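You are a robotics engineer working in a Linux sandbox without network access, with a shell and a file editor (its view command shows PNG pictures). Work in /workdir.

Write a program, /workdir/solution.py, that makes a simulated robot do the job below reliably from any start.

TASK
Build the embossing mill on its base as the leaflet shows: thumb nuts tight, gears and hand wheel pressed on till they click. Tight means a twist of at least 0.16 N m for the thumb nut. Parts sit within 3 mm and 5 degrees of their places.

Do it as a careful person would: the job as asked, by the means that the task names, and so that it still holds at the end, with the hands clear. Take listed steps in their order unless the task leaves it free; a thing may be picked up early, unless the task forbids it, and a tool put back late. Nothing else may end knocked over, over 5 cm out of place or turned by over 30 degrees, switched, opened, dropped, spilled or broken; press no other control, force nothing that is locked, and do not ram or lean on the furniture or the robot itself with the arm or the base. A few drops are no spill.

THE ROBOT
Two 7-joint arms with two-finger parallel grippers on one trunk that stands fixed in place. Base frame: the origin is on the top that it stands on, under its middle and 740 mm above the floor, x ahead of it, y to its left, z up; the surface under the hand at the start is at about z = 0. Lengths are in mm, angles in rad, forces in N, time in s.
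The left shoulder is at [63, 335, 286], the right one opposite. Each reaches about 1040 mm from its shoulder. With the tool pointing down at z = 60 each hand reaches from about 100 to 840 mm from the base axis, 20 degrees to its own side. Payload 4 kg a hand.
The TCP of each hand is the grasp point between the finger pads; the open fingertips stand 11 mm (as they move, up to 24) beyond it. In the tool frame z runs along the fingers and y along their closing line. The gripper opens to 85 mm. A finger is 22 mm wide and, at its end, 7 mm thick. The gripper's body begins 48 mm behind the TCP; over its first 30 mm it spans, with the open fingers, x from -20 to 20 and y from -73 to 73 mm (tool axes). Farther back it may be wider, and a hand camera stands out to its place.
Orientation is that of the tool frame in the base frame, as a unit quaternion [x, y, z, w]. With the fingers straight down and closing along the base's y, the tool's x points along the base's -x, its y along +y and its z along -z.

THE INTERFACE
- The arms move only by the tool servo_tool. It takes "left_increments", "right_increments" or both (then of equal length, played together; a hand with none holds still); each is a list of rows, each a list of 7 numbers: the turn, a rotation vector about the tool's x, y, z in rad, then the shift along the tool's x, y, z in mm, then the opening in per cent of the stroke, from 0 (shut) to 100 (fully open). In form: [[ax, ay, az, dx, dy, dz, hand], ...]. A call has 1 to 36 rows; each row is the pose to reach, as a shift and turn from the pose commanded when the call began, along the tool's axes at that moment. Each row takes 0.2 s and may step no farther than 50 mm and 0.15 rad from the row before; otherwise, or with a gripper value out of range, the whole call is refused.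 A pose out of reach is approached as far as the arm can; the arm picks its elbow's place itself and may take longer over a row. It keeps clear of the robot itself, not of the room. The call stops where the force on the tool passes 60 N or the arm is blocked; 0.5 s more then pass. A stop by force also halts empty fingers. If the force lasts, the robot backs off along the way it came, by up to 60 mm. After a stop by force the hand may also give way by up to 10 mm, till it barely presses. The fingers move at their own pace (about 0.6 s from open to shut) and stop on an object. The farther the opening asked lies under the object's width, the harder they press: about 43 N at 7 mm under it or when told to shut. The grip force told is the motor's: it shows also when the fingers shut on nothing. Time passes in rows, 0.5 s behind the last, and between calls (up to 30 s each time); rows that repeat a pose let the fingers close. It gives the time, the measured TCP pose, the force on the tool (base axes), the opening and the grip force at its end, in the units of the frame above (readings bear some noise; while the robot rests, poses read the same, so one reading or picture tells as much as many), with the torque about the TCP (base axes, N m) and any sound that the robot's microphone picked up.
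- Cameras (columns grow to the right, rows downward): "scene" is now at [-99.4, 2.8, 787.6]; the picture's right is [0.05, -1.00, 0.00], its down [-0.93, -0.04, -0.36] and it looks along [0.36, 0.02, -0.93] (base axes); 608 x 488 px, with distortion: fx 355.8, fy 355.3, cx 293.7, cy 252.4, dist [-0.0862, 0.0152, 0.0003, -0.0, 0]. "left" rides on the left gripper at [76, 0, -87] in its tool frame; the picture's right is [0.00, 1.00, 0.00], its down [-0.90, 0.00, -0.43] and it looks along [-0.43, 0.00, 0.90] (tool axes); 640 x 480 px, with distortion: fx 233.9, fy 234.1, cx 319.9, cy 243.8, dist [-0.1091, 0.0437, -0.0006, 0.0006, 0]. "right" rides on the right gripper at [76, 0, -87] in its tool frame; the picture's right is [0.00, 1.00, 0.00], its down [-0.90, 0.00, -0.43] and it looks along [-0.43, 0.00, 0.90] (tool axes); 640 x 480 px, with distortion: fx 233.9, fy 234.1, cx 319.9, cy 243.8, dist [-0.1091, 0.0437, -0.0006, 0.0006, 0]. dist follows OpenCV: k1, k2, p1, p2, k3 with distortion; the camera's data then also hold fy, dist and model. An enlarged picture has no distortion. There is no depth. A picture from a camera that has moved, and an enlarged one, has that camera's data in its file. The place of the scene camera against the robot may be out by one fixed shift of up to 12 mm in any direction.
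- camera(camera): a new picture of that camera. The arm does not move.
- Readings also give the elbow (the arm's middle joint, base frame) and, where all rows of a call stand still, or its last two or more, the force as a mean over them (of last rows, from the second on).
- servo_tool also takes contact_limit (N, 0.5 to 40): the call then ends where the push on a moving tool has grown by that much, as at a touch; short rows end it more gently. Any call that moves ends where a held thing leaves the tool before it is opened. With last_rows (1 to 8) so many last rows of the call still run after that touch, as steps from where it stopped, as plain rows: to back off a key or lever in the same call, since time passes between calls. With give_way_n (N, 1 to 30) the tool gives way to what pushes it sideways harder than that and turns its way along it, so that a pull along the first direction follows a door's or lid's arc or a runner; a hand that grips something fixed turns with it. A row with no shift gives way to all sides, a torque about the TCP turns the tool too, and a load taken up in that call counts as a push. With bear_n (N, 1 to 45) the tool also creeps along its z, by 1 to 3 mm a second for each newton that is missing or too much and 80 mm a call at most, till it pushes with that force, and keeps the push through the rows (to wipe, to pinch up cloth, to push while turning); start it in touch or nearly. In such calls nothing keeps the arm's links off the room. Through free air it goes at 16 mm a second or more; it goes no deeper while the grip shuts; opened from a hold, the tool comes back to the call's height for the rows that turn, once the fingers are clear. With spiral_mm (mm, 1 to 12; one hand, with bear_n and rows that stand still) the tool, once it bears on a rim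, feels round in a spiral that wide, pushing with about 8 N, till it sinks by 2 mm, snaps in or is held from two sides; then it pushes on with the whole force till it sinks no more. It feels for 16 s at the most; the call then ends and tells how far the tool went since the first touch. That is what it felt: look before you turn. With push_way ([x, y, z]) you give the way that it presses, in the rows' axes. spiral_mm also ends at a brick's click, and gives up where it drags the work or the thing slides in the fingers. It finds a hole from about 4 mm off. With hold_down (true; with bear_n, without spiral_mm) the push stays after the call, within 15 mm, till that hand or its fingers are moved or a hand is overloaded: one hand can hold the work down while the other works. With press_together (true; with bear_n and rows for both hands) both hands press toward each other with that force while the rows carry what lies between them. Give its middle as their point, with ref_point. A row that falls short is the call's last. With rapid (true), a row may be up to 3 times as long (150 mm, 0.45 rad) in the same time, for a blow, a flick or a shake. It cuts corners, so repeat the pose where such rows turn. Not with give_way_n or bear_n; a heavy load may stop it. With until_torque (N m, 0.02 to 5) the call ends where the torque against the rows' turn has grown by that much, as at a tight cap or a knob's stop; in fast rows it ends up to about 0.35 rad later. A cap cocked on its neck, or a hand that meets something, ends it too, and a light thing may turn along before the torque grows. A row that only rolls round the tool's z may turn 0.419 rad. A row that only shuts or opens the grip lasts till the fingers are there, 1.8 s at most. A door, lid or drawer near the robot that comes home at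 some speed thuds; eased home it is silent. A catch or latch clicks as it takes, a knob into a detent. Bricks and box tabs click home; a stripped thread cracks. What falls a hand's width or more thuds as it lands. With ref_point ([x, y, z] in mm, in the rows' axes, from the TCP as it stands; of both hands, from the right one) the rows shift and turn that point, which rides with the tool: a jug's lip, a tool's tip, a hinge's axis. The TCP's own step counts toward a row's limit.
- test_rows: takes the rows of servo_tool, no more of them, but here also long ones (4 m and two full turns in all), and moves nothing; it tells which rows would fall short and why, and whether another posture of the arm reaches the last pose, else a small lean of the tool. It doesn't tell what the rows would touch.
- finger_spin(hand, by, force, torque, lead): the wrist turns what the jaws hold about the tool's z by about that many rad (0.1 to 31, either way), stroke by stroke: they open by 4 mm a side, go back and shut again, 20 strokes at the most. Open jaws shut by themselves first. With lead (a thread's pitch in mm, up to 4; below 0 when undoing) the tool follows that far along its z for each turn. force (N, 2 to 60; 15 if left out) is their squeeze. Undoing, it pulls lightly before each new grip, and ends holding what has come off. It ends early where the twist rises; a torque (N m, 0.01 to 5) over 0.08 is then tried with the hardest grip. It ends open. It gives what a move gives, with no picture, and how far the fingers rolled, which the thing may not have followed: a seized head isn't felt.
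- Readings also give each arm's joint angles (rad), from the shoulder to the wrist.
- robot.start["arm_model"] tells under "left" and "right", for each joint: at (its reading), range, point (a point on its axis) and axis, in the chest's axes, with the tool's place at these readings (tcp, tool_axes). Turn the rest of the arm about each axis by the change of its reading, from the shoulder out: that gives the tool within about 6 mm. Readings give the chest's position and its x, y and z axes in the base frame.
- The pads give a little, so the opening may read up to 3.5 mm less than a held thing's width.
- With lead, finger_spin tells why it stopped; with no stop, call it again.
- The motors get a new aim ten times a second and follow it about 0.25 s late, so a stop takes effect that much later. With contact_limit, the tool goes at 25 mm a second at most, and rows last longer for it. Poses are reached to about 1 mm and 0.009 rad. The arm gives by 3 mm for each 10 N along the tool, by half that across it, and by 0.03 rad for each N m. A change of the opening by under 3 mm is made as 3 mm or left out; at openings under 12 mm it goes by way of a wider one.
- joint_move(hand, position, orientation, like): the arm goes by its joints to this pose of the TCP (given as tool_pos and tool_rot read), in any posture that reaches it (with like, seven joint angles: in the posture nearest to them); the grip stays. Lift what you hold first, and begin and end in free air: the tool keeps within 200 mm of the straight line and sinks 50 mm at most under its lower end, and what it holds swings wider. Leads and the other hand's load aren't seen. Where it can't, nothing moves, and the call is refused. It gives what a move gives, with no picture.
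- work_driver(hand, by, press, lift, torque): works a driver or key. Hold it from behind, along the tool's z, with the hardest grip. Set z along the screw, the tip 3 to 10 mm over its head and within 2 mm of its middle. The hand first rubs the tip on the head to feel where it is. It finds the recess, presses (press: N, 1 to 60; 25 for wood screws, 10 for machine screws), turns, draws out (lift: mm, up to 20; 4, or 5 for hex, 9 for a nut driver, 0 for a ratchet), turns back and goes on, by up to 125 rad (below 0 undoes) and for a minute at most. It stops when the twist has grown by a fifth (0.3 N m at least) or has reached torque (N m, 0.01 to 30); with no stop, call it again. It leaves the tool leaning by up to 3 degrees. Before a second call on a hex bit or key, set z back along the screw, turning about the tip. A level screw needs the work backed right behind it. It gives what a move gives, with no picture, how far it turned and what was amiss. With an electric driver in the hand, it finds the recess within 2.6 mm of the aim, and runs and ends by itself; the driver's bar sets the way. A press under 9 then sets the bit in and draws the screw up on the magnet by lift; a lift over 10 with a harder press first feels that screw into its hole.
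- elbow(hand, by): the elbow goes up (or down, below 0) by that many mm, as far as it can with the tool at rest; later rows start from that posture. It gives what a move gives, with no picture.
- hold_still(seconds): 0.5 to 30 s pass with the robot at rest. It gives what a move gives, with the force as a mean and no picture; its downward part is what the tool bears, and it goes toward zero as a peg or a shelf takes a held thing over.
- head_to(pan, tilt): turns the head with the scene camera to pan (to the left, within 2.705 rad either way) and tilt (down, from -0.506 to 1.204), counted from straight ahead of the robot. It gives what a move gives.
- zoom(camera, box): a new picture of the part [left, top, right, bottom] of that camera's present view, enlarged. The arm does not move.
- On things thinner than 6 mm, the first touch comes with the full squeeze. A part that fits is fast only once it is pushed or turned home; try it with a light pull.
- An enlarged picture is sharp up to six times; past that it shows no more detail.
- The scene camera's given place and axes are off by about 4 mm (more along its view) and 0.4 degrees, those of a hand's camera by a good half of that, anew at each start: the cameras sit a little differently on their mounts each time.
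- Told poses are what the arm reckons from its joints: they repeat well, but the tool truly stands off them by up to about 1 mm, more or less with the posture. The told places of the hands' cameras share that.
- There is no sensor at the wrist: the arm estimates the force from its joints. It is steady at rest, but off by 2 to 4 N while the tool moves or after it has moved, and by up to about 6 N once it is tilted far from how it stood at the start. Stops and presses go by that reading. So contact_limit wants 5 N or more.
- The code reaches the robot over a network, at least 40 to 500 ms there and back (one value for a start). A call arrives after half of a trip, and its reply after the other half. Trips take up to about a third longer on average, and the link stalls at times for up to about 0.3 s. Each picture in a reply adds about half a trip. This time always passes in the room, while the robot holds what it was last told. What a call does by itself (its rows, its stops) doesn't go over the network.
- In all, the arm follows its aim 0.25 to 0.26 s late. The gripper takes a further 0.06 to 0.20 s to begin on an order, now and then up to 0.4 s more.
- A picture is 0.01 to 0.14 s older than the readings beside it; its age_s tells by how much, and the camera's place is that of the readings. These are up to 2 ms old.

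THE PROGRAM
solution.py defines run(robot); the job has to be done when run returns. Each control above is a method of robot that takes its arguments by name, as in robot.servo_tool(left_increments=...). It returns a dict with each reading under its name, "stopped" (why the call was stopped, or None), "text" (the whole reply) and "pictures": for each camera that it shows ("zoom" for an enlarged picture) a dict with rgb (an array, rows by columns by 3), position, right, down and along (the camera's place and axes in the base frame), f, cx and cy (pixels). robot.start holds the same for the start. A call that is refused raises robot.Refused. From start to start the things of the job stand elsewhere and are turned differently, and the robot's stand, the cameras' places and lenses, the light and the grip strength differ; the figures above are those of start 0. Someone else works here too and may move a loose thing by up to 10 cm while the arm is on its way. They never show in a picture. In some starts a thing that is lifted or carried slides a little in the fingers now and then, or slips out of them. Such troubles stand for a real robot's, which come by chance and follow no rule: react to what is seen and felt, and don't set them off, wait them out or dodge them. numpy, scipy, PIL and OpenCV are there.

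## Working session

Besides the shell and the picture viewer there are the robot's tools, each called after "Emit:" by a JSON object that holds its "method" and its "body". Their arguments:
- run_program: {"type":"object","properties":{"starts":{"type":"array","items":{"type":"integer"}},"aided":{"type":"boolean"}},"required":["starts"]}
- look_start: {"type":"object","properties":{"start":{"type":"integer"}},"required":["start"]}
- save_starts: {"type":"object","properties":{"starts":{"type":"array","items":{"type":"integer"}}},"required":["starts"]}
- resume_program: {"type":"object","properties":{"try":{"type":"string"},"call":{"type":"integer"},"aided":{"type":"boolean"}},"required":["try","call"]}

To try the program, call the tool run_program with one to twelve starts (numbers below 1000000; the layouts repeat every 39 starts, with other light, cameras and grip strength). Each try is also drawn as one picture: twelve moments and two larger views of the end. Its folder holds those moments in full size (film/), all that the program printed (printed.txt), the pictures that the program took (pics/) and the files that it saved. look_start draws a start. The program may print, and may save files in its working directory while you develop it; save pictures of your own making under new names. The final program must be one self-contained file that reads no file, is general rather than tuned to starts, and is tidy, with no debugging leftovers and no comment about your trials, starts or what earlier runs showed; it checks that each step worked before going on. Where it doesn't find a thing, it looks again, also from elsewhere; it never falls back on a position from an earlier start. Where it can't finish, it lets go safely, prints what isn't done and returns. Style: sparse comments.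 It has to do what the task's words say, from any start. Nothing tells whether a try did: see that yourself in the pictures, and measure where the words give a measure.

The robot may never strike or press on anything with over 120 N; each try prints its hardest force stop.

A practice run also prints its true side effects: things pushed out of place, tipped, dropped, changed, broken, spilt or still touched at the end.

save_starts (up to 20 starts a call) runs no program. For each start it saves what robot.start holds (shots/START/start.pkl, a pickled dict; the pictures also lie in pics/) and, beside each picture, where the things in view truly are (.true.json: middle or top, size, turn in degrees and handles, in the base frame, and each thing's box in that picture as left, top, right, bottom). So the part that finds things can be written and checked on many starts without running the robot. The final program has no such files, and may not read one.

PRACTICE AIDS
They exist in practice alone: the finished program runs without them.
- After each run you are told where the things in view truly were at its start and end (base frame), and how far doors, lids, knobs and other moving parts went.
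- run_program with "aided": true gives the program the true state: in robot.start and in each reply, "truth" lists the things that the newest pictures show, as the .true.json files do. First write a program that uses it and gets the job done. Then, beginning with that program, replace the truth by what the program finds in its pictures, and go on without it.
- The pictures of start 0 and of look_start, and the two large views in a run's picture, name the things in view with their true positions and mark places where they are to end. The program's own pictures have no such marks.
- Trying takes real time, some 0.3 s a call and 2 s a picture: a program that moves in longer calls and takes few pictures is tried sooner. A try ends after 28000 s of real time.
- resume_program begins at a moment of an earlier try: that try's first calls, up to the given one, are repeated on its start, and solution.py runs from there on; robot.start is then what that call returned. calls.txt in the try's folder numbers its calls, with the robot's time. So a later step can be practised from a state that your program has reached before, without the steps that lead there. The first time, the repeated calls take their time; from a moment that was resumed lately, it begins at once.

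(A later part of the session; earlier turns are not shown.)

```bash
cd /workdir; cat src/60_world.py
```

```text
# ---------------------------------------------------------------- what stands where

class Thing:
    def __init__(self, kind, pose, eye=None):
        self.kind, self.pose, self.eye = kind, pose, eye
        self.seat, self.score = None, 0.0

    @property
    def body(self):
        return self.kind.shape, self.pose

    @property
    def middle(self):
        return carry(self.pose, self.kind.shape.mid)

    @property
    def points(self):
        return carry(self.pose, self.kind.shape.skin)

    def surround(self, scale):
        return self.middle + scale * (carry(self.pose, self.kind.shape.corners) - self.middle)

    def overlap(self, bodies):
        return -distances(np.vstack([self.points, self.middle]), bodies, 1).min()

    def same_as(self, other):
        return np.abs(distances(self.points[::7], [other.body], 9)).mean() < 1.5

    def in_line_with(self, other):
        """The share of this thing's picture that the other one covers, in front of it or behind."""
        beyond = self.eye + 2 * (self.points[::5] - self.eye)
        return other.kind.shape.hides(carry(inv(other.pose), beyond), carry(inv(other.pose), self.eye), 0).mean()


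def lying(views, kind, pose, spread, others=()):
    """The pose of a thing on the bench, moved onto its edges."""
    reaches = [r for r in (6, 4, 2.5) if r <= spread] + [2, 1.5, 1, 0.7]
    return fit_pose(views, kind.shape, pose, [spread, spread, 0.6, 0.003, 0.003, 0.15], reaches, others=others)


def leaning(views, kind, pose):
    """The same for a thing that may be tilted or propped up."""
    pose = fit_pose(views, kind.shape, pose, [3, 3, 4, 0.1, 0.1, 0.1], [5, 4, 3, 2.5, 2, 1.5, 1, 0.7])
    sunk = -carry(pose, kind.shape.corners)[:, 2].min()
    return lying(views, kind, shift(0, 0, sunk) @ pose, 2) if sunk > 2 else pose


def base_in(view, guess):
    """The base's pose by one view alone, and how well it fits."""
    found = []
    for way in (0 * X, X, -X, Y, -Y):
        pose = fit_pose([view], BASE.shape, guess @ shift(7 * way), [10, 10, 4, 0.008, 0.008, 0.02], [9, 7, 5, 4, 3, 2, 1.5, 1, 0.6])
        found.append((edge_score(view, BASE.shape, pose)[0], pose))
    return max(found, key=lambda f: f[0])


def hand_eye(views, mill):
    """The correction of the camera's seat and the base's pose that bring the views to agree, if three of them do."""
    start = shift(*mill[:2, 3], 0) @ turn(Z * rotvec(mill)[2])
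    sigma = np.array([12, 12, 0.4, 0.001, 0.001, 0.03, 3, 3, 4, 0.006, 0.006, 0.006])

    def expected(view, x):
        return view.told @ inv(nudge(x[6:])) @ inv(view.told) @ start @ nudge(x[:6])

    def miss(view, pose, x):
        local, change = carry(inv(view.told) @ pose, 40 * Z), inv(view.told) @ pose @ inv(expected(view, x)) @ view.told
        return np.r_[(carry(change, local) - local) / (0.6, 0.6, 0.8), rotvec(change) / 0.002]

    seen = [(view, *base_in(view, start)) for view in views]
    good = [(view, pose) for view, score, pose in seen if score > max(0.45, 0.8 * max(s[1] for s in seen))]
    x = sigma * least_squares(lambda u: np.concatenate([u] + [miss(*g, u * sigma) for g in good]), 0 * sigma, loss='soft_l1', f_scale=2).x
    if sum(np.abs(miss(*g, x)).max() < 4 for g in good) >= 3:
        return nudge(x[6:]), start @ nudge(x[:6])


class World:
    def __init__(self, pan):
        self.mast, self.room, self.furniture, self.things, self.upset = mast(pan), [], [], [], set()
        self.mill, self.bench = np.eye(4), np.array([[-300, -800], [900, 800]])

    def over_bench(self, points, margin=0.0):
        local = carry(inv(self.mill), points)[..., :2]
        return ((local > self.bench[0] + margin) & (local < self.bench[1] - margin)).all(-1)

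    @property
    def loose(self):
        return [t for t in self.things if t.seat is None]

    @property
    def built(self):
        return [(BASE.shape, self.mill)] + [t.body for t in self.things if t.seat is not None]

    @property
    def fixed(self):
        return self.furniture + self.mast[:1] + self.built

    def spots(self, step, margin):
        return carry(self.mill, [(x, y, 10) for x in spaced(*self.bench[:, 0] + (margin, -margin), step)
                                 for y in spaced(*self.bench[:, 1] + (margin, -margin), step)])

    def known(self, kind):
        return [t for t in self.loose if t.kind is kind]

    def forget(self, thing):
        self.things = [t for t in self.things if t is not thing]

    def wanted(self, kind):
        return sum(len(seats) for k, seats in STEPS if k is kind) - sum(t.kind is kind and t.seat is not None for t in self.things)

    def obstacles(self, but=None):
        return self.room + self.mast + self.furniture + [(BASE.shape, self.mill)] + [t.body for t in self.things if t is not but]

    def find_base(self, view):
        colours = Colours(view, self.over_bench)
        found = []
        for _, pose in colours.matches(BASE, np.eye(4), 300 * X, 500)[:4]:
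            pose = fit_pose([view], BASE.shape, pose, [8, 8, 8, 0.005, 0.005, 0.1], [8, 6, 4, 3, 2])
            found.append((colours.score(BASE, pose)[0] + edge_score(view, BASE.shape, pose)[0], pose))
        score, pose = max(found, key=lambda f: f[0], default=(0, None))
        if score < 0.8:
            raise Trouble('the base is not to be seen')
        return pose

    def face_triangle(self, views):
        patch = (TRIANGLE + TRIANGLE.mean(0)) / 2
        redness = [max(shades(v.sample(v.project(carry(self.mill @ T, patch))[None]))[..., 1].mean() for v in views) for T in HALF_TURN]
        self.mill = self.mill @ HALF_TURN[int(np.argmax(redness))]

    def find_room(self, view):
        """The bench's edges, the walls behind it and beside the gears, and the leaflet that leans behind the mill."""
        self.bench = np.array([[-500, -900], [700, 900]])
        colours = Colours(view, self.over_bench)
        blue = cv2.erode(np.uint8((colours.fits['bench'] * colours.free(0)) > 0.8), np.ones((3, 3), np.uint8))
        _, labels, stats, _ = cv2.connectedComponentsWithStats(blue)
        rows, columns = np.nonzero(np.isin(labels, 1 + np.flatnonzero(stats[1:, 4] > 0.15 * stats[1:, 4].max())))
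        spots = carry(inv(self.mill), view.ground(np.c_[columns, rows], self.mill[2, 3]))[:, :2]
        self.set_room(np.percentile(spots, [0.15, 99.85], axis=0) + [[-5], [5]])
        rim = np.array([(0, y, 0) for y in spaced(-205, 205, 10)] + [(0, y, z) for y in (-210, 210) for z in spaced(5, 125, 6)])
        out = np.where(rim[:, 2:] == 0, -Z, np.sign(rim[:, 1:2]) * Y)
        known = colours.free(0)
        bare = colours.fits['bench'] * known + 0.5 * (1 - known)

        def contrast(T):
            pixels = np.float32(view.project(carry(T, [rim + 6 * out, rim - 6 * out])))
            return np.subtract(*cv2.remap(bare, pixels, None, cv2.INTER_LINEAR).mean(1))

        places = [self.mill @ shift(x, y, 0) @ turn(Y * pi / 6) for x in range(200, 320, 4) for y in range(-160, 161, 4)]
        self.furniture = [(LEAFLET, max(places, key=contrast))]

    def set_room(self, bench):
        self.bench = (front, right), (back, left) = bench
        walls = [((back, back + 500), 2000, 2000), (2000, (right - 500, right), 2000)]
        next_bench = [((200, back), (left + 40, 2000), (0, 290)), ((front, back), (left + 20, 2000), (0, 60))]
        self.room = [(block(*bounds), self.mill) for bounds in walls + next_bench]

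    def guesses(self, colours, kind, near, reach):
        """Poses worth a closer fit."""
        return [pose for pose in self.placings(colours, kind, near, reach) if norm((carry(pose, kind.shape.mid) - near)[:2]) < reach
                and np.greater(colours.score(kind, pose), (0.15, 0.3)).all()]

    def placings(self, colours, kind, near, reach):
        """Where the part's colour shows, and where it was before; a kind that has been upset may lie any way up."""
        ways = None if kind in self.upset else 1
        for rest, level in itertools.product(kind.rests[:ways], kind.levels[:ways]):
            for _, pose in colours.matches(kind, shift(0, 0, level) @ rest, near, reach)[:self.wanted(kind) + 2]:
                middle = shift(carry(pose, kind.shape.mid))
                yield from [middle @ T @ inv(middle) @ pose for T in HALF_TURN] if kind.rest_of(rest) else [pose @ T for T in kind.lookalikes]
        for thing in self.known(kind):
            errors = np.array(kind.levels) - carry(thing.pose, kind.shape.corners)[:, 2].min()
            yield from (shift(0, 0, min(errors, key=abs) * (np.abs(errors).min() < 3)) @ thing.pose @ T for T in kind.lookalikes)

    def appraise(self, colours, views, kind, pose):
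        """The thing at this pose, if it is clear enough; less will do where more than one viewpoint agrees."""
        thing = Thing(kind, pose, views[0].eye)
        (colour, share), edges = colours.score(kind, pose), np.mean([edge_score(view, *thing.body)[0] for view in views])
        lowest, upended = thing.points[:, 2].min(), kind.rest_of(pose) > 0
        flat = max((rest @ T)[2, :3] @ pose[2, :3] for rest in kind.rests for T in kind.twins) > 0.9998 and lowest < kind.levels[0] + 4
        thing.score = (colour + edges) * min(1, 0.4 + 0.7 * share) - 0.12 * (not flat) / len(views) - 0.03 * upended + 0.05 * min(lowest + 1, 0)
        if min(colour, edges) < 0.3 or lowest < -4 or thing.overlap(self.fixed) > 4.4:
            return None
        if len(views) > 1:
            return thing if edges > 0.42 else None
        if any(thing.same_as(t) and norm(t.eye - thing.eye) > 30 for t in self.known(kind)):
            return thing if thing.score > 0.7 else None
        return thing if thing.score > (1.1 if upended or not flat else 0.85) and lowest < kind.levels[0] + 4 else None

    def candidates(self, colours, near, reach):
        views = [colours.view]
        for kind in (k for k, _ in STEPS if self.wanted(k)):
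            for guess in self.guesses(colours, kind, near, reach):
                pose = lying(views, kind, guess, 4)
                yield self.appraise(colours, views, kind, pose)
                if kind in self.upset and reach < 300:
                    yield self.appraise(colours, views, kind, leaning(views, kind, pose))

    def accept(self, found, stale):
        """Takes in the best of the things that were found, as far as they go together."""
        seen = []
        for thing in sorted(filter(None, found), key=lambda t: -t.score):
            room = sum(t.kind is thing.kind for t in seen) < self.wanted(thing.kind)
            if room and thing.overlap([t.body for t in seen]) < 3 and all(thing.in_line_with(t) < 0.6 for t in seen):
                seen.append(thing)
        keep = [t for t in self.things if t.seat is not None or (t not in stale and t.overlap([s.body for s in seen]) < 3)]
        self.things = keep + seen
        return seen

    def update(self, views, near, reach):
        """Takes in the loose things that the views show within reach of a place."""
        found, stale = [], []
        for view in views:
            colours = Colours(view, functools.partial(self.over_bench, margin=8))
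            found += self.candidates(colours, near, reach)
            stale += [t for t in self.loose if norm((t.middle - near)[:2]) < reach - 10 and colours.score(t.kind, t.pose)[1] > 0.7]
        return self.accept(found, stale)

    def trace(self, views, kind, near, reach):
        """Takes in the things of a kind, however they lean or perch, from views that were taken side by side."""
        view, colours = views[0], Colours(views[0], self.over_bench)
        others = [t.body for t in self.loose if t.kind is not kind and t.score > 1.15] + self.fixed + view.blockers
        points, pixels = relief(views)
        coloured = cv2.dilate(colours.fits[kind.colour], np.ones((5, 5)))[pixels[:, 1], pixels[:, 0]] > 0.5
        points = points[coloured & (points[:, 2] > 5) & self.over_bench(points)]
        points = points[distances(points, others, 4) > 3.5]
        guesses = self.guesses(colours, kind, near, reach)
        starts = [shift(unit(view.eye - pose[:3, 3]) * 8) @ pose for pose in guesses]
        for cluster, middle in itertools.islice(clusters(points, kind.shape.radius), self.wanted(kind) + 2):
            tried = []
            for pose in wrap(kind.shape, cluster, middle - 5 * Z):
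                thing = Thing(kind, pose)
                if len(tried) < 8 and thing.points[:, 2].min() > -7 and not any(map(thing.same_as, tried)) and thing.overlap(others) < 9:
                    tried.append(thing)
            starts += [t.pose @ T for t in tried for T in kind.lookalikes[:1 if kind.round else 2]]
        poses = [lying(views, kind, pose, 4) for pose in guesses] + [leaning(views, kind, pose) for pose in starts]
        found = [t for t in (self.appraise(colours, views, kind, pose) for pose in poses) if t and t.overlap(others) < 6]
        return self.accept(found, [t for t in self.known(kind) if any(t.in_line_with(other) > 0.3 for other in found)])
```

```bash
cd /workdir; cat src/70_motion.py
```

```text
# ---------------------------------------------------------------- moving and looking

LINK_ROOM, TRAVEL_ROOM, RELEASE_SPARE = 10.0, 15.0, 7.0


class Slipped(Trouble):
    """The held part has left the fingers."""


class Link:
    """The robot, its newest readings and the clicks heard so far."""

    def __init__(self, robot):
        self.robot, self.readings, self.clicks = robot, dict(robot.start), 0

    def __call__(self, control, **arguments):
        try:
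            reply = getattr(self.robot, control)(**{k: np.asarray(v).tolist() for k, v in arguments.items()})
        except self.robot.Refused as refusal:
            raise Trouble(f'{control} was refused: {refusal}')
        self.readings.update(reply)
        self.clicks += any(word in str(reply.get('heard')) for word in ('click', 'snap'))
        return reply


class Camera:
    def __init__(self, link, name):
        picture = link.readings['pictures'][name]
        self.link, self.name, self.mount, self.correction = link, name, camera_frame(picture), np.eye(4)
        self.matrix = np.array([[picture['f'], 0, picture['cx']], [0, picture['fy'], picture['cy']], [0, 0, 1]])
        self.dist, self.size = np.array(picture['dist']), np.array(picture['rgb'].shape[1::-1])

    def view(self, points=None, blockers=(), carrier=np.eye(4)):
        """An enlarged picture that takes in the points as far as it can, or the whole field."""
        lo, hi = np.zeros(2), self.size
        if points is not None:
            local = carry(inv(carrier @ self.mount), points)
            local[:, 2] = np.maximum(local[:, 2], 0.55 * norm(local[:, :2], axis=1))
            pixels = cv2.projectPoints(local, 0 * Z, 0 * Z, self.matrix, self.dist)[0][:, 0]
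            lo, hi = np.clip([pixels.min(0), pixels.max(0)], 0, self.size)
            extent = self.size * np.clip(((hi - lo) / self.size).max(), 1 / 6, 1)
            lo = np.clip((lo + hi - extent) / 2, 0, self.size - extent)
            hi = lo + extent
        picture = self.link('zoom', camera=self.name, box=np.r_[lo, hi].astype(int))['pictures']['zoom']
        return View(picture, self.correction, blockers)


def round_about(centre, radius):
    angles = spaced(0, 2 * pi, 0.5)
    return centre + radius * np.c_[np.cos(angles), np.sin(angles), 0 * angles]


def raised(pose, level):
    return shift(0, 0, max(0.0, level - pose[2, 3])) @ pose


def sweep_room(points, poses, obstacles, limit):
    """The least distance from the obstacles and from the bench top, for points that ride along the poses."""
    cloud = np.vstack([carry(T, points) for T in poses])
    return distances(cloud, obstacles, limit).min(), cloud[:, 2].min()


class Arm:
    def __init__(self, link, side, world):
        start = link.readings
        self.link, self.side, self.world, self.other = link, side, world, None
        self.chain = Chain(start['arm_model'][side], frame(np.array(start['chest axes']).T, start['chest position']))
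        self.camera = Camera(link, side)
        self.camera.mount = inv(self.tool) @ self.camera.mount
        self.opening, self.load, self.held, self.parked, self.setbacks = 85.0, None, None, False, []

    def read(self, what):
        return np.array(self.link.readings[f'{self.side}_{what}'])

    @property
    def tool(self):
        return frame(Rotation.from_quat(self.read('tool_rot')).as_matrix(), self.read('tool_pos'))

    @property
    def q(self):
        return self.read('joint angles')

    @property
    def gap(self):
        return float(np.clip(self.read('finger_gap'), 0, 85))

    def bodies(self):
        return [self.chain.column(), *self.chain.links(self.q), (hand_shape(round(self.gap)), self.tool)]

    def obstacles(self, but=None, whole=True):
        """What this arm has to keep off; unless whole, the other arm is taken to be parked."""
        return self.world.obstacles(but or self.load) + (self.other.bodies() if whole else self.other.chain.stood_up())

    def look(self, points, mill=True):
        blockers = self.bodies() + self.other.bodies() + self.world.mast + self.world.furniture + self.world.built * mill
        return self.camera.view(points, blockers, self.tool)

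    def look_round(self, points):
        """Views from here and from up to three places beside."""
        start, views = self.tool, [self.look(points)]
        for k in (0, 2, 4, 1, 3, 5):
            way = line(self.tool, shift(45 * turn(Z * k * pi / 3)[:3, 0]) @ start)
            if len(views) < 4 and self.room(way, self.gap) > TRAVEL_ROOM and self.router().follow(self.q, way) is not None:
                self.play(way, settle=2)
                views.append(self.look(points))
        return views

    def viewpoint(self, target, turned, distance):
        pose = shift(target) @ turned
        return pose @ shift(-self.camera.mount[:3, 3] - distance * unit(Z - 0.25 * X))

    def play(self, poses, opening=None, settle=0, **options):
        """Runs through the poses; tells whether the last was reached. Only with options may the arm stop early."""
        self.opening, self.parked = self.opening if opening is None else min(opening, 85.0), False
        ahead = list(poses) or [self.tool]
        goal = ahead[-1]
        ahead += [goal] * settle
        while ahead:
            batch, ahead = ahead[:36], ahead[36:]
            steps = [inv(self.tool) @ T for T in batch]
            rows = [np.r_[rotvec(T), T[:3, 3], max(self.opening, 0) / 0.85] for T in steps]
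            stopped = self.link('servo_tool', **{f'{self.side}_increments': rows}, **options)['stopped']
            self.check_load()
            if self.load is None and 'left the tool' in str(stopped):
                # What the fingertips only pushed on counts as held, so its parting ends the call.
                rest = batch[int(np.argmin([apart(self.tool, T) + 300 * angle(self.tool, T) for T in batch])):] + ahead
                ahead, stopped = line(self.tool, rest[0]) + rest[1:], None
            elif stopped:
                break
        reached = apart(self.tool, goal) < 4 and angle(self.tool, goal) < 0.04
        if not reached and not options and (stopped or not self.straight(goal, settle=1, contact_limit=20)):
            raise Trouble(f'the {self.side} arm fell short: {stopped}')
        return reached and not stopped

    def check_load(self):
        if self.load is not None:
            self.load.pose = self.tool @ self.held
            if self.gap < self.opening + 3.5:
                name, self.load = self.load.kind.name, None
                raise Slipped(f'the {name} left the fingers')

    def straight(self, *ends, step=45.0, **options):
        return self.play(line(self.tool, *ends, step=step), **options)

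    def grip(self, opening):
        self.play([], opening, contact_limit=40)

    def let_go(self, away):
        self.load = None
        self.grip(self.gap + RELEASE_SPARE)
        self.straight(shift(away) @ self.tool, settle=1)

    def sight_load(self):
        """Finds how the part sits in the fingers, in which it may have slid or turned; tells how well it is seen."""
        kind, tool, found = self.load.kind, self.tool, []
        pose = self.load.pose = tool @ self.held
        view = self.camera.view(self.load.surround(1.3), [(hand_shape(round(self.gap), True), tool)] + self.world.built, tool)
        pads, sigma = tool @ shift(0, 0, 15), [4, 0.8, 4, 0.006, 0.08, 0.006, 0.1 if kind.round else 1e-4]
        starts = sorted(itertools.product((0, 6, -6, 12, -12, 18, -18), (0, 7, -6), (0, 0.15, -0.15, 0.32, -0.32)), key=lambda s: norm(np.multiply(s, (1, 1, 45))))
        for tried, (dx, dz, pivot) in enumerate(starts, 1):
            for look in kind.lookalikes if kind.round else HALF_TURN[:1]:
                def poses(x):
                    return [pads @ nudge(x) @ shift(dx, 0, dz) @ turn(Y * pivot) @ inv(pads) @ pose @ look @ turn(Z * x[6])]

                fitted = poses(align([view], kind.detail, poses, sigma, [4.5, 3.5, 3, 2, 1.5, 1, 0.6][2 * (tried == 1):]))[0]
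                slide = norm(carry(fitted, kind.shape.mid) - carry(pose, kind.shape.mid)) + 45 * norm(np.cross(fitted[:3, 2], pose[:3, 2]))
                score, share = edge_score(view, kind.detail, fitted)
                found.append((score * min(1, 0.4 + 0.75 * share) - 0.003 * slide, fitted))
            score, best = max(found, key=lambda f: f[0])
            if score > {1: 0.78, 12: 0.7, 45: 0.62}.get(tried, 1):
                break
        if score > 0.4:
            self.load.pose, self.held = best, inv(tool) @ best
        return score

    def room(self, poses, gap):
        return min(sweep_room(hand_shape(round(gap)).skin[::3], poses, self.obstacles(whole=False) + [self.chain.column()], 25))

    def press(self, way, force, opening=None, **options):
        """Pushes along the way with the force; tells how far the tool got."""
        start = self.tool
        self.play([start] * 3, opening, bear_n=force, push_way=way @ start[:3, :3], **options)
        return (self.tool - start)[:3, 3] @ way

    def options(self, first, then, obstacles, spare=0.0):
        """Postures at the first pose from which the arm can go straight on through the others, and what each costs."""
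        q = self.chain.postures(first)
        if not len(q):
            return q, np.zeros(0)
        track = self.chain.follow(q, line(first, *then, step=60))
        room = self.chain.clearance(track, obstacles).min(1)
        free = (room > LINK_ROOM + spare) & (self.chain.margin(track).min(1) > spare / 150)
        return q[free], self.chain.awkward(track[free, -1]) + np.maximum(45 - room[free], 0) / 40

    def router(self):
        return Router(self, self.gap, self.obstacles(), self.load and (self.load.kind.shape, self.held))

    def travel(self, goal, then=(), opening=None):
        if opening is not None and abs(opening - self.gap) > 3:
            free = [pose for _, pose in self.router().lifts(self.tool) if self.room([pose], opening) > 5]
            if free and apart(free[0], self.tool) > 1:
                self.straight(free[0])
            self.grip(opening)
        self.play(self.router().rows(goal, then), settle=2)

    def park(self):
        """Stands the arm up, above the other one's work and out of the head's view."""
        inward = -np.sign(self.chain.shoulder[1])
        for bearing, lean in itertools.product((0.0, 0.5 * inward, -0.5 * inward), (-0.1, 0.1)):
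            if not self.parked:
                q = np.r_[bearing * self.chain.sign[0], lean, 0, 0.9, 0, 1.2, np.clip(self.q[6], -2.2, 2.2)]
                with contextlib.suppress(Trouble):
                    self.travel(self.chain.fk(q)[0][0])
                    self.parked = True


class Router:
    """Finds rows up, over and down to a goal that keep the hand and the links free and leave the moves after it open."""

    def __init__(self, arm, gap, obstacles, load=None):
        self.arm, self.chain, self.obstacles = arm, arm.chain, obstacles
        self.solid = obstacles + [arm.chain.column()]
        self.hand = self.body = hand_shape(round(gap)).skin[::3]
        if load:
            self.body = np.vstack([self.hand, carry(load[1], load[0].skin[::3])])
        self.least = np.clip(arm.chain.clearance(arm.q, obstacles) - 2, -0.5, LINK_ROOM)

    def lifts(self, pose):
        """Poses straight above this one with the hand in the open, and what each costs."""
        found, below = [], pose
        least = min(sweep_room(self.hand, [pose], self.solid, 3)[0] - 2, 1)
        for level in [pose[2, 3]] + [z for z in (90, 120, 150, 200, 250, 320, 420) if z > pose[2, 3] + 10]:
            lifted = raised(pose, level)
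            if sweep_room(self.hand, [below] + line(below, lifted, step=20), self.solid, 3)[0] < least:
                break
            room, lowest = sweep_room(self.body, [lifted], self.solid, 20)
            if min(room, lowest) > TRAVEL_ROOM:
                found.append(((level - pose[2, 3]) / 300 + max(70 - lowest, 0) / 25, lifted))
            below = lifted
        return found

    def landings(self, goal, then, spare=0.0):
        """Cost, posture and pose of the ways to come down to the goal and go on from it."""
        lifts = self.lifts(goal) if sweep_room(self.hand, [goal], self.solid, 3)[0] > 1 else ()
        return [(cost + more, q, end) for cost, end in lifts for q, more in zip(*self.arm.options(end, [goal, *then], self.obstacles, spare))]

    def leg(self, start, q, posture, end=None):
        """Rows that follow the tool as the joints go evenly to the posture; None where the hand would not be free."""
        steps = np.linspace(q, posture, 25)
        T = self.chain.fk(steps)[0]
        rows = np.r_[0, np.cumsum(np.maximum(apart(T[:-1], T[1:]) / 44, angle(T[:-1], T[1:]) / 0.13) + 1e-6)]
        at = np.linspace(0, rows[-1], 2 * int(rows[-1]) + 3)
        T = self.chain.fk(np.stack([np.interp(at, rows, joint) for joint in steps.T], 1))[0]
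        if min(sweep_room(self.body, T[1:-1], self.solid, 20)) > TRAVEL_ROOM - 1:
            return line(start, *T[2:-1:2], T[-1] if end is None else end)

    def follow(self, q, poses):
        track = self.chain.follow(q, poses)[0]
        if self.chain.clearance(track, self.obstacles).min() > self.least:
            return track[-1]

    def attempts(self, nodes, targets):
        """Pairs of a reached place and a target posture: the direct ones, then ones from ever new places on random detours."""
        def cost(node, target):
            return node[0] + target[0] + 0.3 * np.abs(target[1] - node[1]).max()

        yield from sorted(itertools.product(nodes, targets), key=lambda pair: cost(*pair))[:60]
        rng = np.random.default_rng(0)
        for _ in range(500):
            spent, q, start, rows = min((nodes[i] for i in rng.integers(len(nodes), size=2)), key=lambda n: n[0])
            toward = rng.uniform(0, 0.7) * (targets[rng.integers(len(targets))][1] - q)
            step = rng.uniform(0.4, 1.2) * rng.normal((0, -0.1, 0, -0.15, 0, 0.1, 0), (0.5, 0.25, 0.5, 0.25, 0.6, 0.5, 0.6))
            leg = self.leg(start, q, np.clip(q + toward + step, self.chain.lo + 0.2, self.chain.hi - 0.2))
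            q = self.follow(q, leg) if leg else None
            if q is not None:
                nodes.append((spent + len(leg) / 20, q, leg[-1], rows + leg))
                yield nodes[-1], min(targets, key=lambda target: cost(nodes[-1], target) + rng.uniform(0, 1.5))

    def rows(self, goal, then):
        arm, chain, nodes, targets, found = self.arm, self.chain, [], self.landings(goal, then), []
        if not targets:
            raise Trouble(f'the {arm.side} hand has no room')
        for cost, start in self.lifts(arm.tool):
            q = self.follow(arm.q, line(arm.tool, start))
            if q is not None:
                nodes.append((cost, q, start, line(arm.tool, start)))
        for (spent, q, start, rows), (_, posture, end) in self.attempts(nodes or [(0, arm.q, arm.tool, [])], targets):
            leg = self.leg(start, q, posture, end)
            q = None if leg is None else self.follow(q, leg + line(end, goal) + line(goal, *then, step=60))
            if q is not None:
                awkward, wanted = chain.awkward(np.array([q, posture]))
                found.append((awkward + (len(rows) + len(leg)) / 40, rows + leg + line(end, goal)))
                if awkward < wanted + 0.6 or len(found) > 5:
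                    break
        if not found:
            raise Trouble(f'the {arm.side} arm has no free way')
        return min(found, key=lambda f: f[0])[1]
```

```bash
cd /workdir; cat src/80_plan.py src/85_fit.py
```

```text
# ---------------------------------------------------------------- choosing a grasp

TILTS = np.radians([0, 10, -10, 20, -20, 29, -29, 37, -37, 45, -45, 53, -53])
SLIDES, BITES = np.array([0, 3, -3, 6, -6, 9, -9, 15, -15, 22, -22, 30, -30.0]), np.array([19, 14, 10, 6, 2.5])
LOOK_HEIGHT, HOVER, LINK_SPARE = 85.0, 18.0, 4.0
Grasp = collections.namedtuple('Grasp', 'cost pose width')
Plan = collections.namedtuple('Plan', 'cost arm thing grasp pick opening seat twin release')


def grasps(kind, pose, thorough):
    """Tool poses, in the part's own frame, that take it from above as it lies; the soundest first."""
    found, back, centre = [], inv(pose), carry(pose, kind.shape.mid)
    floor = max(0.0, carry(pose, kind.shape.corners)[:, 2].min()) + (1.5 if thorough else kind.bare)
    for pinch in kind.pinches:
        axis, points = pose[:3, :3] @ pinch.axis, carry(pose, pinch.points)
        if abs(axis[2]) > 0.35:
            continue
        middle, full = points.mean(0), None
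        for tilt, y in itertools.product(TILTS, (axis, -axis)):
            z = unit(y * y[2] - Z)
            R = np.c_[np.cross(y, z), y, z] @ turn(Y * tilt)[:3, :3]
            u, _, w = ((points - middle) @ R).T
            under = np.abs(u - SLIDES[:, None]) < 10.6
            first = np.where(under, w, 1e3).min(1)
            lowest = middle[2] + SLIDES * R[2, 0] - 11 * abs(R[2, 0]) - (pinch.width / 2 + 14) * abs(R[2, 1]) - floor
            depth = np.minimum(first[:, None] + BITES, lowest[:, None] / -R[2, 2])
            held = under[:, None] & (w < depth[..., None])
            count = held.sum(-1)
            full = full or count[0, 2]
            mean_u, mean_w = (held @ v / np.maximum(count, 1) for v in (u, w))
            lever = (middle + mean_u[..., None] * R[:, 0] + mean_w[..., None] * R[:, 2] - centre) @ np.cross(y, z)
            cost = abs(tilt) + 1.5 * abs(axis[2]) + np.abs(lever) / 12 + np.abs(mean_u - SLIDES[:, None]) / 20
            cost += np.maximum(8 - (depth - mean_w), 0) / 8 + 1.5 * np.maximum(1 - count / max(full, 1), 0)
            cost[(count < 0.3 * max(full, 1)) | (depth - mean_w < 1.8) | (np.diff(depth, prepend=np.inf) == 0)] = np.inf
            for i, j in np.argwhere(cost < min(cost.min() + 2.5 - 3 * min(abs(tilt), 0.7) + 9 * thorough, 9)):
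                tool = frame(R, middle + SLIDES[i] * R[:, 0] + (depth[i, j] - fingertip(pinch.width)) * R[:, 2])
                found.append(Grasp(cost[i, j], back @ tool, pinch.width))
    return sorted(found, key=lambda g: g.cost)


class Planner:
    """Weighs ways for one arm to bring one thing to one of several places."""

    def __init__(self, arm, thing, thorough=False):
        self.arm, self.thing, self.kind, self.thorough, self.known = arm, thing, thing.kind, thorough, {}
        self.obstacles = arm.obstacles(but=thing, whole=False)
        self.solid = self.obstacles + [arm.chain.column()]

    def remembered(self, function, pose, grain, *more):
        key = function.__name__, np.round(pose[:3] / (0.02, 0.02, 0.02, grain) + 0.013).astype(int).tobytes(), *more
            self.known[key] = function(pose, *more)

    def strain(self, pose, way):
        """The least cost of a posture that brings the tool down to the pose, the last stretch along the way."""
        before = shift(way) @ pose
        costs = self.arm.options(raised(before, 120 if self.thorough else 200), [before, pose], self.obstacles, LINK_SPARE)[1]
        setbacks = sum(apart(T, pose) < 40 and angle(T, pose) < 0.5 for T in self.arm.setbacks)
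        return costs.min(initial=np.inf) + 1.5 * setbacks if setbacks < 3 else np.inf

    def room(self, poses, gap, more=()):
        room, lowest = sweep_room(hand_shape(round(gap)).skin, poses, self.solid + list(more), 8)
        return room if lowest > 0.5 else -1

    def pick(self, grasp):
        """The cost of taking the thing so, and the opening to come with."""
        tool = self.thing.pose @ grasp.pose
        cost = self.remembered(self.strain, tool, 25, (0, 0, LOOK_HEIGHT))
        best = np.inf, None
        if cost == np.inf or hand_shape(round(grasp.width), True).distance(carry(inv(tool), self.thing.points)).min() < -2:
            return best
        for spare in (16, 8, 5) if self.thorough else (16, 8):
            gap = min(grasp.width + spare, 85)
            room = self.room([tool], gap)
            if room > 1.5 and self.room([shift(0, 0, h) @ tool for h in (0, 5, 10, 18)], gap, [self.thing.body]) > 1.5:
                room = min(room, self.room([shift(0, 0, h) @ tool for h in (10, 22, 36, 55, 80, 110)], gap))
                if room > 1.5:
                    best = min(best, (cost + 0.2 * max(6 - room, 0) + (16 - spare) / 20, gap), key=lambda b: b[0])
                if room >= 6:
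                    break
        return best

    def place(self, tool, width, axis, entry, drop):
        """The cost of leaving the thing with this pose of the tool, and how far short of it the fingers have to let go."""
        axis, gap = np.array(axis), width + RELEASE_SPARE
        strain = self.remembered(self.strain, tool, 25, tuple(np.round(axis * (entry + HOVER)))) if tool[2, 2] < 0.05 else np.inf
        if strain == np.inf or self.room([shift(axis * drop) @ tool], gap) < 1:
            return np.inf, None
        release = 0.0
        while (room := self.room([shift(axis * release) @ tool], gap)) < 1:
            release = min(drop, release + max(1.2 - room, 0.7))
        way = [shift(axis * h) @ tool for h in np.r_[np.arange(release + 8, entry, 16), entry + HOVER]]
        if self.room(way + [shift(0, 0, h) @ way[-1] for h in (25, 60, 110)], gap) < 1:
            return np.inf, None
        return strain + 0.06 * release + 0.1 * max(3 - room, 0), release

    def places(self, grasp, seats, twins, drop):
        """(cost, seat, twin) wherever the hand would come from above and keep off the bench; the cheapest first."""
        tools = (np.array(seats)[:, None] @ np.array(twins) @ grasp.pose).reshape(-1, 4, 4)
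        lowest = tools[:, 2, 3] + (tools[:, 2, :3] @ hand_shape(round(grasp.width + RELEASE_SPARE)).corners.T).min(1) + drop
        costs = 0.3 * np.abs(tools[:, 2, 1]) + 0.03 * angle(tools, self.thing.pose @ grasp.pose)
        fit = np.flatnonzero((tools[:, 2, 2] < 0.05) & (np.abs(tools[:, 2, 1]) < 0.75) & (lowest > 0.5))
        return [(costs[i], seats[i // len(twins)], twins[i % len(twins)]) for i in sorted(fit, key=costs.take)]

    def placing(self, grasp, places, entry, drop):
        """The cheapest (cost, seat, twin, release) for a grasp."""
        best = np.inf, None, None, None
        for least, seat, twin in places:
            if least < best[0] - 0.2:
                cost, release = self.remembered(self.place, seat @ twin @ grasp.pose, 0.7, grasp.width, tuple(np.round(seat[:3, 2], 3)), entry, drop)
                best = min(best, (cost + least, seat, twin, release), key=lambda b: b[0])
        return best

    def reachable(self, plan, entry):
        coming = Router(self.arm, plan.opening, self.obstacles + [self.thing.body])
        going = Router(self.arm, plan.grasp.width, self.obstacles, (self.kind.shape, inv(plan.grasp.pose)))
        over, down = (plan.seat @ shift(0, 0, h) @ plan.twin @ plan.grasp.pose for h in (entry + HOVER, plan.release))
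        return coming.landings(shift(0, 0, LOOK_HEIGHT) @ plan.pick, [plan.pick], LINK_SPARE) and going.landings(over, [down], LINK_SPARE)

    def plan(self, seats, twins, entry, drop, bound=np.inf):
        best, now, enough = None, self.arm.tool, np.inf
        for grasp in grasps(self.kind, self.thing.pose, self.thorough):
            if grasp.cost >= min(bound, enough):
                break
            tool = self.thing.pose @ grasp.pose
            cost = grasp.cost + 0.1 * angle(now, tool) * (not self.arm.parked)
            places = self.places(grasp, seats, twins, drop)
            if not places or cost + self.remembered(self.strain, tool, 25, (0, 0, LOOK_HEIGHT)) >= bound:
                continue
            if self.room([tool], min(grasp.width + 6, 85)) < 1:
                continue
            there, *where = self.placing(grasp, places, entry, drop)
            here, opening = self.pick(grasp) if cost + there < bound else (np.inf, None)
            plan = Plan(cost + there + here, self.arm, self.thing, grasp, tool, opening, *where)
            if plan.cost < bound and self.reachable(plan, entry):
                best, bound, enough = plan, plan.cost, min(enough, grasp.cost + 0.5)
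        return best

    def sweeps(self, way, length):
        """(cost, arm, start, end) for the shut fingertips to come down behind the thing and push it along the way."""
        points, middle = self.thing.points, self.thing.middle
        tight = min(distances(points, self.solid, 3).min(), 0) - 1
        if distances(points + np.arange(10, length + 1, 10)[:, None, None] * way, self.solid, 3).min() < tight:
            return
        rear = ((points - middle) @ way)[np.abs((points - middle) @ np.cross(Z, way)) < 16].min()
        for standoff, roll, tilt in itertools.product((16, 26), rolls(Z, 4), (0, 0.5, -0.5)):
            tips = (middle + (rear - standoff) * way) * (1, 1, 0) + Z * (max(points[:, 2].min(), 0) + 3 + 11 * abs(tilt))
            start = shift(tips) @ roll @ upright(np.arctan2(way[1], way[0]), tilt) @ shift(0, 0, -fingertip(0))
            end = shift(way * (length + standoff - 10)) @ start
            down, up = ([shift(0, 0, h) @ T for h in (0, 10, 22, 36, 55, 80, 110)] for T in (start, end))
            if self.room(down, 0, [self.thing.body]) > 1.5 and self.room(line(start, end, step=10) + up, 0) > 1.5:
                costs = self.arm.options(shift(0, 0, LOOK_HEIGHT) @ start, [start, end], self.obstacles, LINK_SPARE)[1]
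                yield from ((cost + abs(tilt) + self.arm.parked, self.arm, start, end) for cost in np.sort(costs)[:1])


# ---------------------------------------------------------------- seating a part

class Fitting:
    """Slides the held part onto its seat; heights count from there, along the way it comes in."""

    def __init__(self, plan, seat):
        self.plan, self.seat, self.arm, self.thing, self.kind = plan, seat, plan.arm, plan.thing, plan.thing.kind
        self.world, self.place, self.felt = plan.arm.world, plan.arm.world.mill @ seat, np.inf

    @property
    def axis(self):
        return self.place[:3, 2]

    @property
    def height(self):
        return (inv(self.place) @ self.arm.tool @ self.arm.held @ inv(self.plan.twin))[2, 3]

    def tool_at(self, height):
        return self.place @ shift(0, 0, height) @ self.plan.twin @ inv(self.arm.held)

    def sight_seat(self):
        """The seat as this hand sees it from here, which takes out the arm's own small errors."""
        view = self.arm.look(carry(self.world.mill, BASE.shape.corners), mill=False)
        others = self.world.built[1:] + [self.thing.body]
        mill = fit_pose([view], BASE.shape, self.world.mill, [1, 1, 0.7, 0.002, 0.002, 0.004], [2.5, 2, 1.5, 1, 0.6], others=others)
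        self.place = mill @ self.seat

    def advance(self, target, slack, step, force):
        """Goes down to the target, feeling round for the way where the part stands on an edge above the slack."""
        for feel in (True, True, False):
            if self.height > target + 1:
                free = self.height > self.kind.entry + 1
                goal = self.tool_at(target) if free else shift(self.axis * (target - self.height)) @ self.arm.tool
                self.arm.straight(*[self.tool_at(self.kind.entry + 0.5)] * bool(free), goal, step=step, contact_limit=force)
            if self.height < slack:
                return True
            if feel:
                self.arm.press(-self.axis, 9, spiral_mm=3)
        return False

    def enter(self):
        end, slack = self.plan.release + 0.4, max(self.plan.release, self.kind.drop) + 2.5
        first = max(end, self.kind.entry - 20)
        return self.advance(first, max(first + 2.5, slack), 4, 8) and self.advance(end, slack, 45, 15)

    def withdraw(self):
        return self.axis * (self.kind.entry + HOVER - self.height)

    def offset(self):
        """How far from its seat the part is seen to be."""
        shape, thing, found = self.kind.shape, self.thing, []
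        view = self.arm.look(thing.surround(1.4), mill=False)
        others, seated = [body for body in self.world.built if body[1] is not thing.pose], self.place @ self.plan.twin
        for height in (0, 4, 9, 15):
            pose = fit_pose([view], shape, shift(self.axis * height) @ seated, [1, 1, 2, 0.02, 0.02, 0.01], [2.5, 2, 1.5, 1, 0.6], self.place, others)
            found.append((edge_score(view, shape, pose, others)[0] - 0.04 * (height > 0), pose))
        score, pose = max(found, key=lambda f: f[0])
        return score, inv(self.place) @ pose @ inv(self.plan.twin)

    def seen_within(self, height):
        score, offset = self.offset()
        return score > 0.48 and norm(offset[:2, 3]) < 3 and -5 < offset[2, 3] < height

    def landed(self):
        """Whether a part that has left the fingers over its seat has slid on by itself."""
        tool, entry = self.arm.tool, self.kind.entry
        if self.height < entry - 6 and apart(tool, self.tool_at(self.height)) < 6:
            return True
        return apart(tool, self.tool_at(entry)) < 40 and self.seen_within(THREAD + 4)

    def adapt(self):
        """Fits the plan to how the part really sits in the fingers."""
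        plan, grasp, drop = self.plan, self.plan.grasp._replace(pose=inv(self.arm.held)), self.kind.drop + 3
        if apart(grasp.pose, plan.grasp.pose) > 2.5 or angle(grasp.pose, plan.grasp.pose) > 0.05:
            planner, twins = Planner(self.arm, self.thing), [T for T in self.kind.twins if angle(T, plan.twin) < 0.4]
            cost, _, twin, release = planner.placing(grasp, planner.places(grasp, [plan.seat], twins, drop), self.kind.entry, drop)
            if cost == np.inf:
                raise Trouble(f'the {self.kind.name} has slid too far in the fingers')
            self.plan = plan._replace(grasp=grasp, twin=twin, release=release)

    def insert(self):
        arm, kind = self.arm, self.kind
        self.adapt()
        arm.travel(self.tool_at(kind.entry + HOVER), [self.tool_at(self.plan.release)])
        for _ in range(3):
            arm.sight_load()
            self.adapt()
            self.sight_seat()
            arm.straight(self.tool_at(kind.entry + HOVER), self.tool_at(kind.entry + 5), settle=1)
            if self.enter():
                return
            arm.straight(shift(self.withdraw()) @ arm.tool, settle=1)
        raise Trouble(f'the {kind.name} does not go onto its seat')

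    def pushes(self):
        """Openings and tool poses that bring the fingertips near the middle of the part's face, as the tool is turned and otherwise."""
        arm, shape = self.arm, self.kind.shape
        face = shape.solids[0].hi[2] if self.kind.round else shape.box.hi[2]
        others = [self.place @ turn(Z * roll) @ turn(Y * (pi + tilt)) for roll in spaced(0, 2 * pi, 0.4) for tilt in (0, 0.4, -0.4, 0.75, -0.75)]
        for T in [arm.tool] + sorted((T for T in others if T[2, 2] < 0.05), key=lambda T: angle(T, arm.tool) + T[:3, 2] @ self.axis):
            turned, found, obstacles = frame(T[:3, :3]), [], arm.obstacles()
            for gap, x, y in itertools.product((16, 24, 0), (0, 3, -3, 6, -6), (0, 3, -3, 6, -6)):
                tips = carry(turned, [(side, 0, fingertip(gap)) for side in (-11, 11)])
                leading = np.average(tips, 0, np.exp(-tips @ self.axis))
                aside = np.cross(self.axis, np.cross(carry(turned, (x, y, 0)), self.axis))
                pose = shift(carry(self.place, (face + 3.5) * Z) - leading + aside) @ turned
                room = min(sweep_room(hand_shape(gap).skin, [shift(self.axis * h) @ pose for h in (0, 6, 12, 20, 28)], obstacles, 5))
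                if room > 1:
                    found.append((np.hypot(x, y) / 3 + 3 * max(2.2 - room, 0) + 0.02 * abs(gap - 16), gap, pose))
            for _, gap, pose in sorted(found, key=lambda f: f[0])[:4:2]:
                clear = shift(self.axis * (max(shape.box.hi[2], self.kind.entry) - 6)) @ pose
                if angle(T, arm.tool) < 0.05 or len(arm.options(clear, [pose], obstacles)[0]):
                    yield gap, clear, pose

    def push(self, gap, clear, pose):
        arm = self.arm

        def back():
            return shift(self.axis * max((clear - arm.tool)[:3, 3] @ self.axis, 0)) @ arm.tool

        if angle(arm.tool, pose) < 0.05:
            arm.straight(back(), clear)
            arm.grip(gap)
        else:
            arm.travel(clear, [pose], gap)
        arm.straight(shift(self.axis * -2) @ pose, step=5, contact_limit=7)
        self.bear()
        self.felt = distances(carry(arm.tool, hand_shape(gap).skin), [(self.kind.shape, self.place @ self.plan.twin)], 20).min()
        for _ in range(3):
            if arm.straight(back(), settle=1, contact_limit=20):
                break

    def bear(self):
        self.arm.press(-self.axis, 10)

    def home(self):
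        """Whether the part was felt or is seen on its seat."""
        return abs(self.felt) < 2.3 or self.seen_within(2.8)

    def stays(self):
        """Whether a part that is not found to be home had better be left as it is."""
        return False

    def finish(self):
        self.arm.let_go(self.withdraw())
        if self.home():
            return True
        for push in itertools.islice(self.pushes(), 4):
            with excused():
                self.push(*push)
            if self.home():
                return True
        return False

    def run(self):
        try:
            self.insert()
        except Slipped:
            if not self.landed():
                raise
        self.thing.seat = self.seat
        self.thing.pose = self.world.mill @ self.seat @ self.plan.twin
        self.arm.load = None
        if self.finish():
            return True
        if self.stays():
            return False
        self.thing.seat = None
        raise Trouble(f'the {self.kind.name} is not on its seat')


class Screwing(Fitting):
    tight = False

    def enter(self):
        """A nut that is on its post stops where the thread begins."""
        return self.advance(1.5, THREAD + 3, 3, 6) and self.height > THREAD / 2

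    @property
    def square(self):
        """Whether the fingers hold the nut so that they can spin it."""
        grasp = inv(self.arm.held)
        tips = carry(grasp, fingertip(self.arm.gap) * Z)
        return self.arm.gap > self.plan.grasp.width - 4 and grasp[2, 2] < -0.9993 and norm(tips[:2]) < 3 and 3 < tips[2] < 11

    def take_square(self):
        width, found = self.plan.grasp.width, []
        grasp = Grasp(0, shift(0, 0, NUT.bare + fingertip(width)) @ upright(0), width)
        for arm in (self.arm, self.arm.other):
            planner = Planner(arm, self.thing)
            cost, _, twin, _ = planner.placing(grasp, planner.places(grasp, [self.plan.seat], NUT.twins, 0), NUT.entry, 0)
            found.append((cost + 2 * arm.parked, arm, twin))
        cost, arm, twin = min(found, key=lambda f: f[0])
        if cost == np.inf:
            raise Trouble('no hand can spin the nut')
        self.arm, self.plan, arm.held = arm, self.plan._replace(grasp=grasp, twin=twin), inv(grasp.pose)
        arm.other.park()
        arm.travel(self.tool_at(NUT.entry + HOVER), [self.tool_at(0)], width + 12)
        self.sight_seat()
        arm.straight(self.tool_at(NUT.entry + HOVER), self.tool_at(THREAD), contact_limit=9)
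        arm.grip(width - 11)

    def spin(self, by):
        """Turns the nut on; tells whether it met the twist."""
        reply = self.arm.link('finger_spin', hand=self.arm.side, by=by, lead=PITCH, torque=TWIST)
        self.arm.opening = self.arm.gap
        return 'twist' in str(reply['stopped'])

    def screw(self):
        self.arm.press(-self.axis, 5)
        self.tight = any(self.spin(4 * pi) and self.spin(pi / 2) for _ in range(7))
        self.arm.straight(shift(self.withdraw()) @ self.arm.tool, settle=1)

    def home(self):
        return self.tight and super().home()

    def stays(self):
        return self.tight or self.seen_within(THREAD + 4)

    def finish(self):
        if self.square:
            self.screw()
        else:
            self.arm.let_go(self.withdraw())
        for _ in range(3):
            if self.home():
                return True
            if not self.stays():
                break
            with excused():
                self.take_square()
                self.screw()
        return self.home()


class Clicking(Fitting):
    """The grip only slides the part on; the fingertips then push on its face till it clicks."""

    def __init__(self, plan, seat):
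        super().__init__(plan, seat)
        self.clicks = self.arm.link.clicks

    def enter(self):
        return self.advance(0, 5, 4, 8)

    def home(self):
        return self.arm.link.clicks > self.clicks

    def stays(self):
        return self.felt > -4

    def bear(self):
        for force in (24, 35, 45):
            if not self.home():
                self.arm.press(-self.axis, force)
        if not self.home():
            self.arm.straight(shift(self.axis * -3) @ self.arm.tool, step=0.5, settle=2, contact_limit=10)


FITTINGS = {NUT: Screwing, YELLOW_GEAR: Clicking, BLUE_GEAR: Clicking, WHEEL: Clicking}
```

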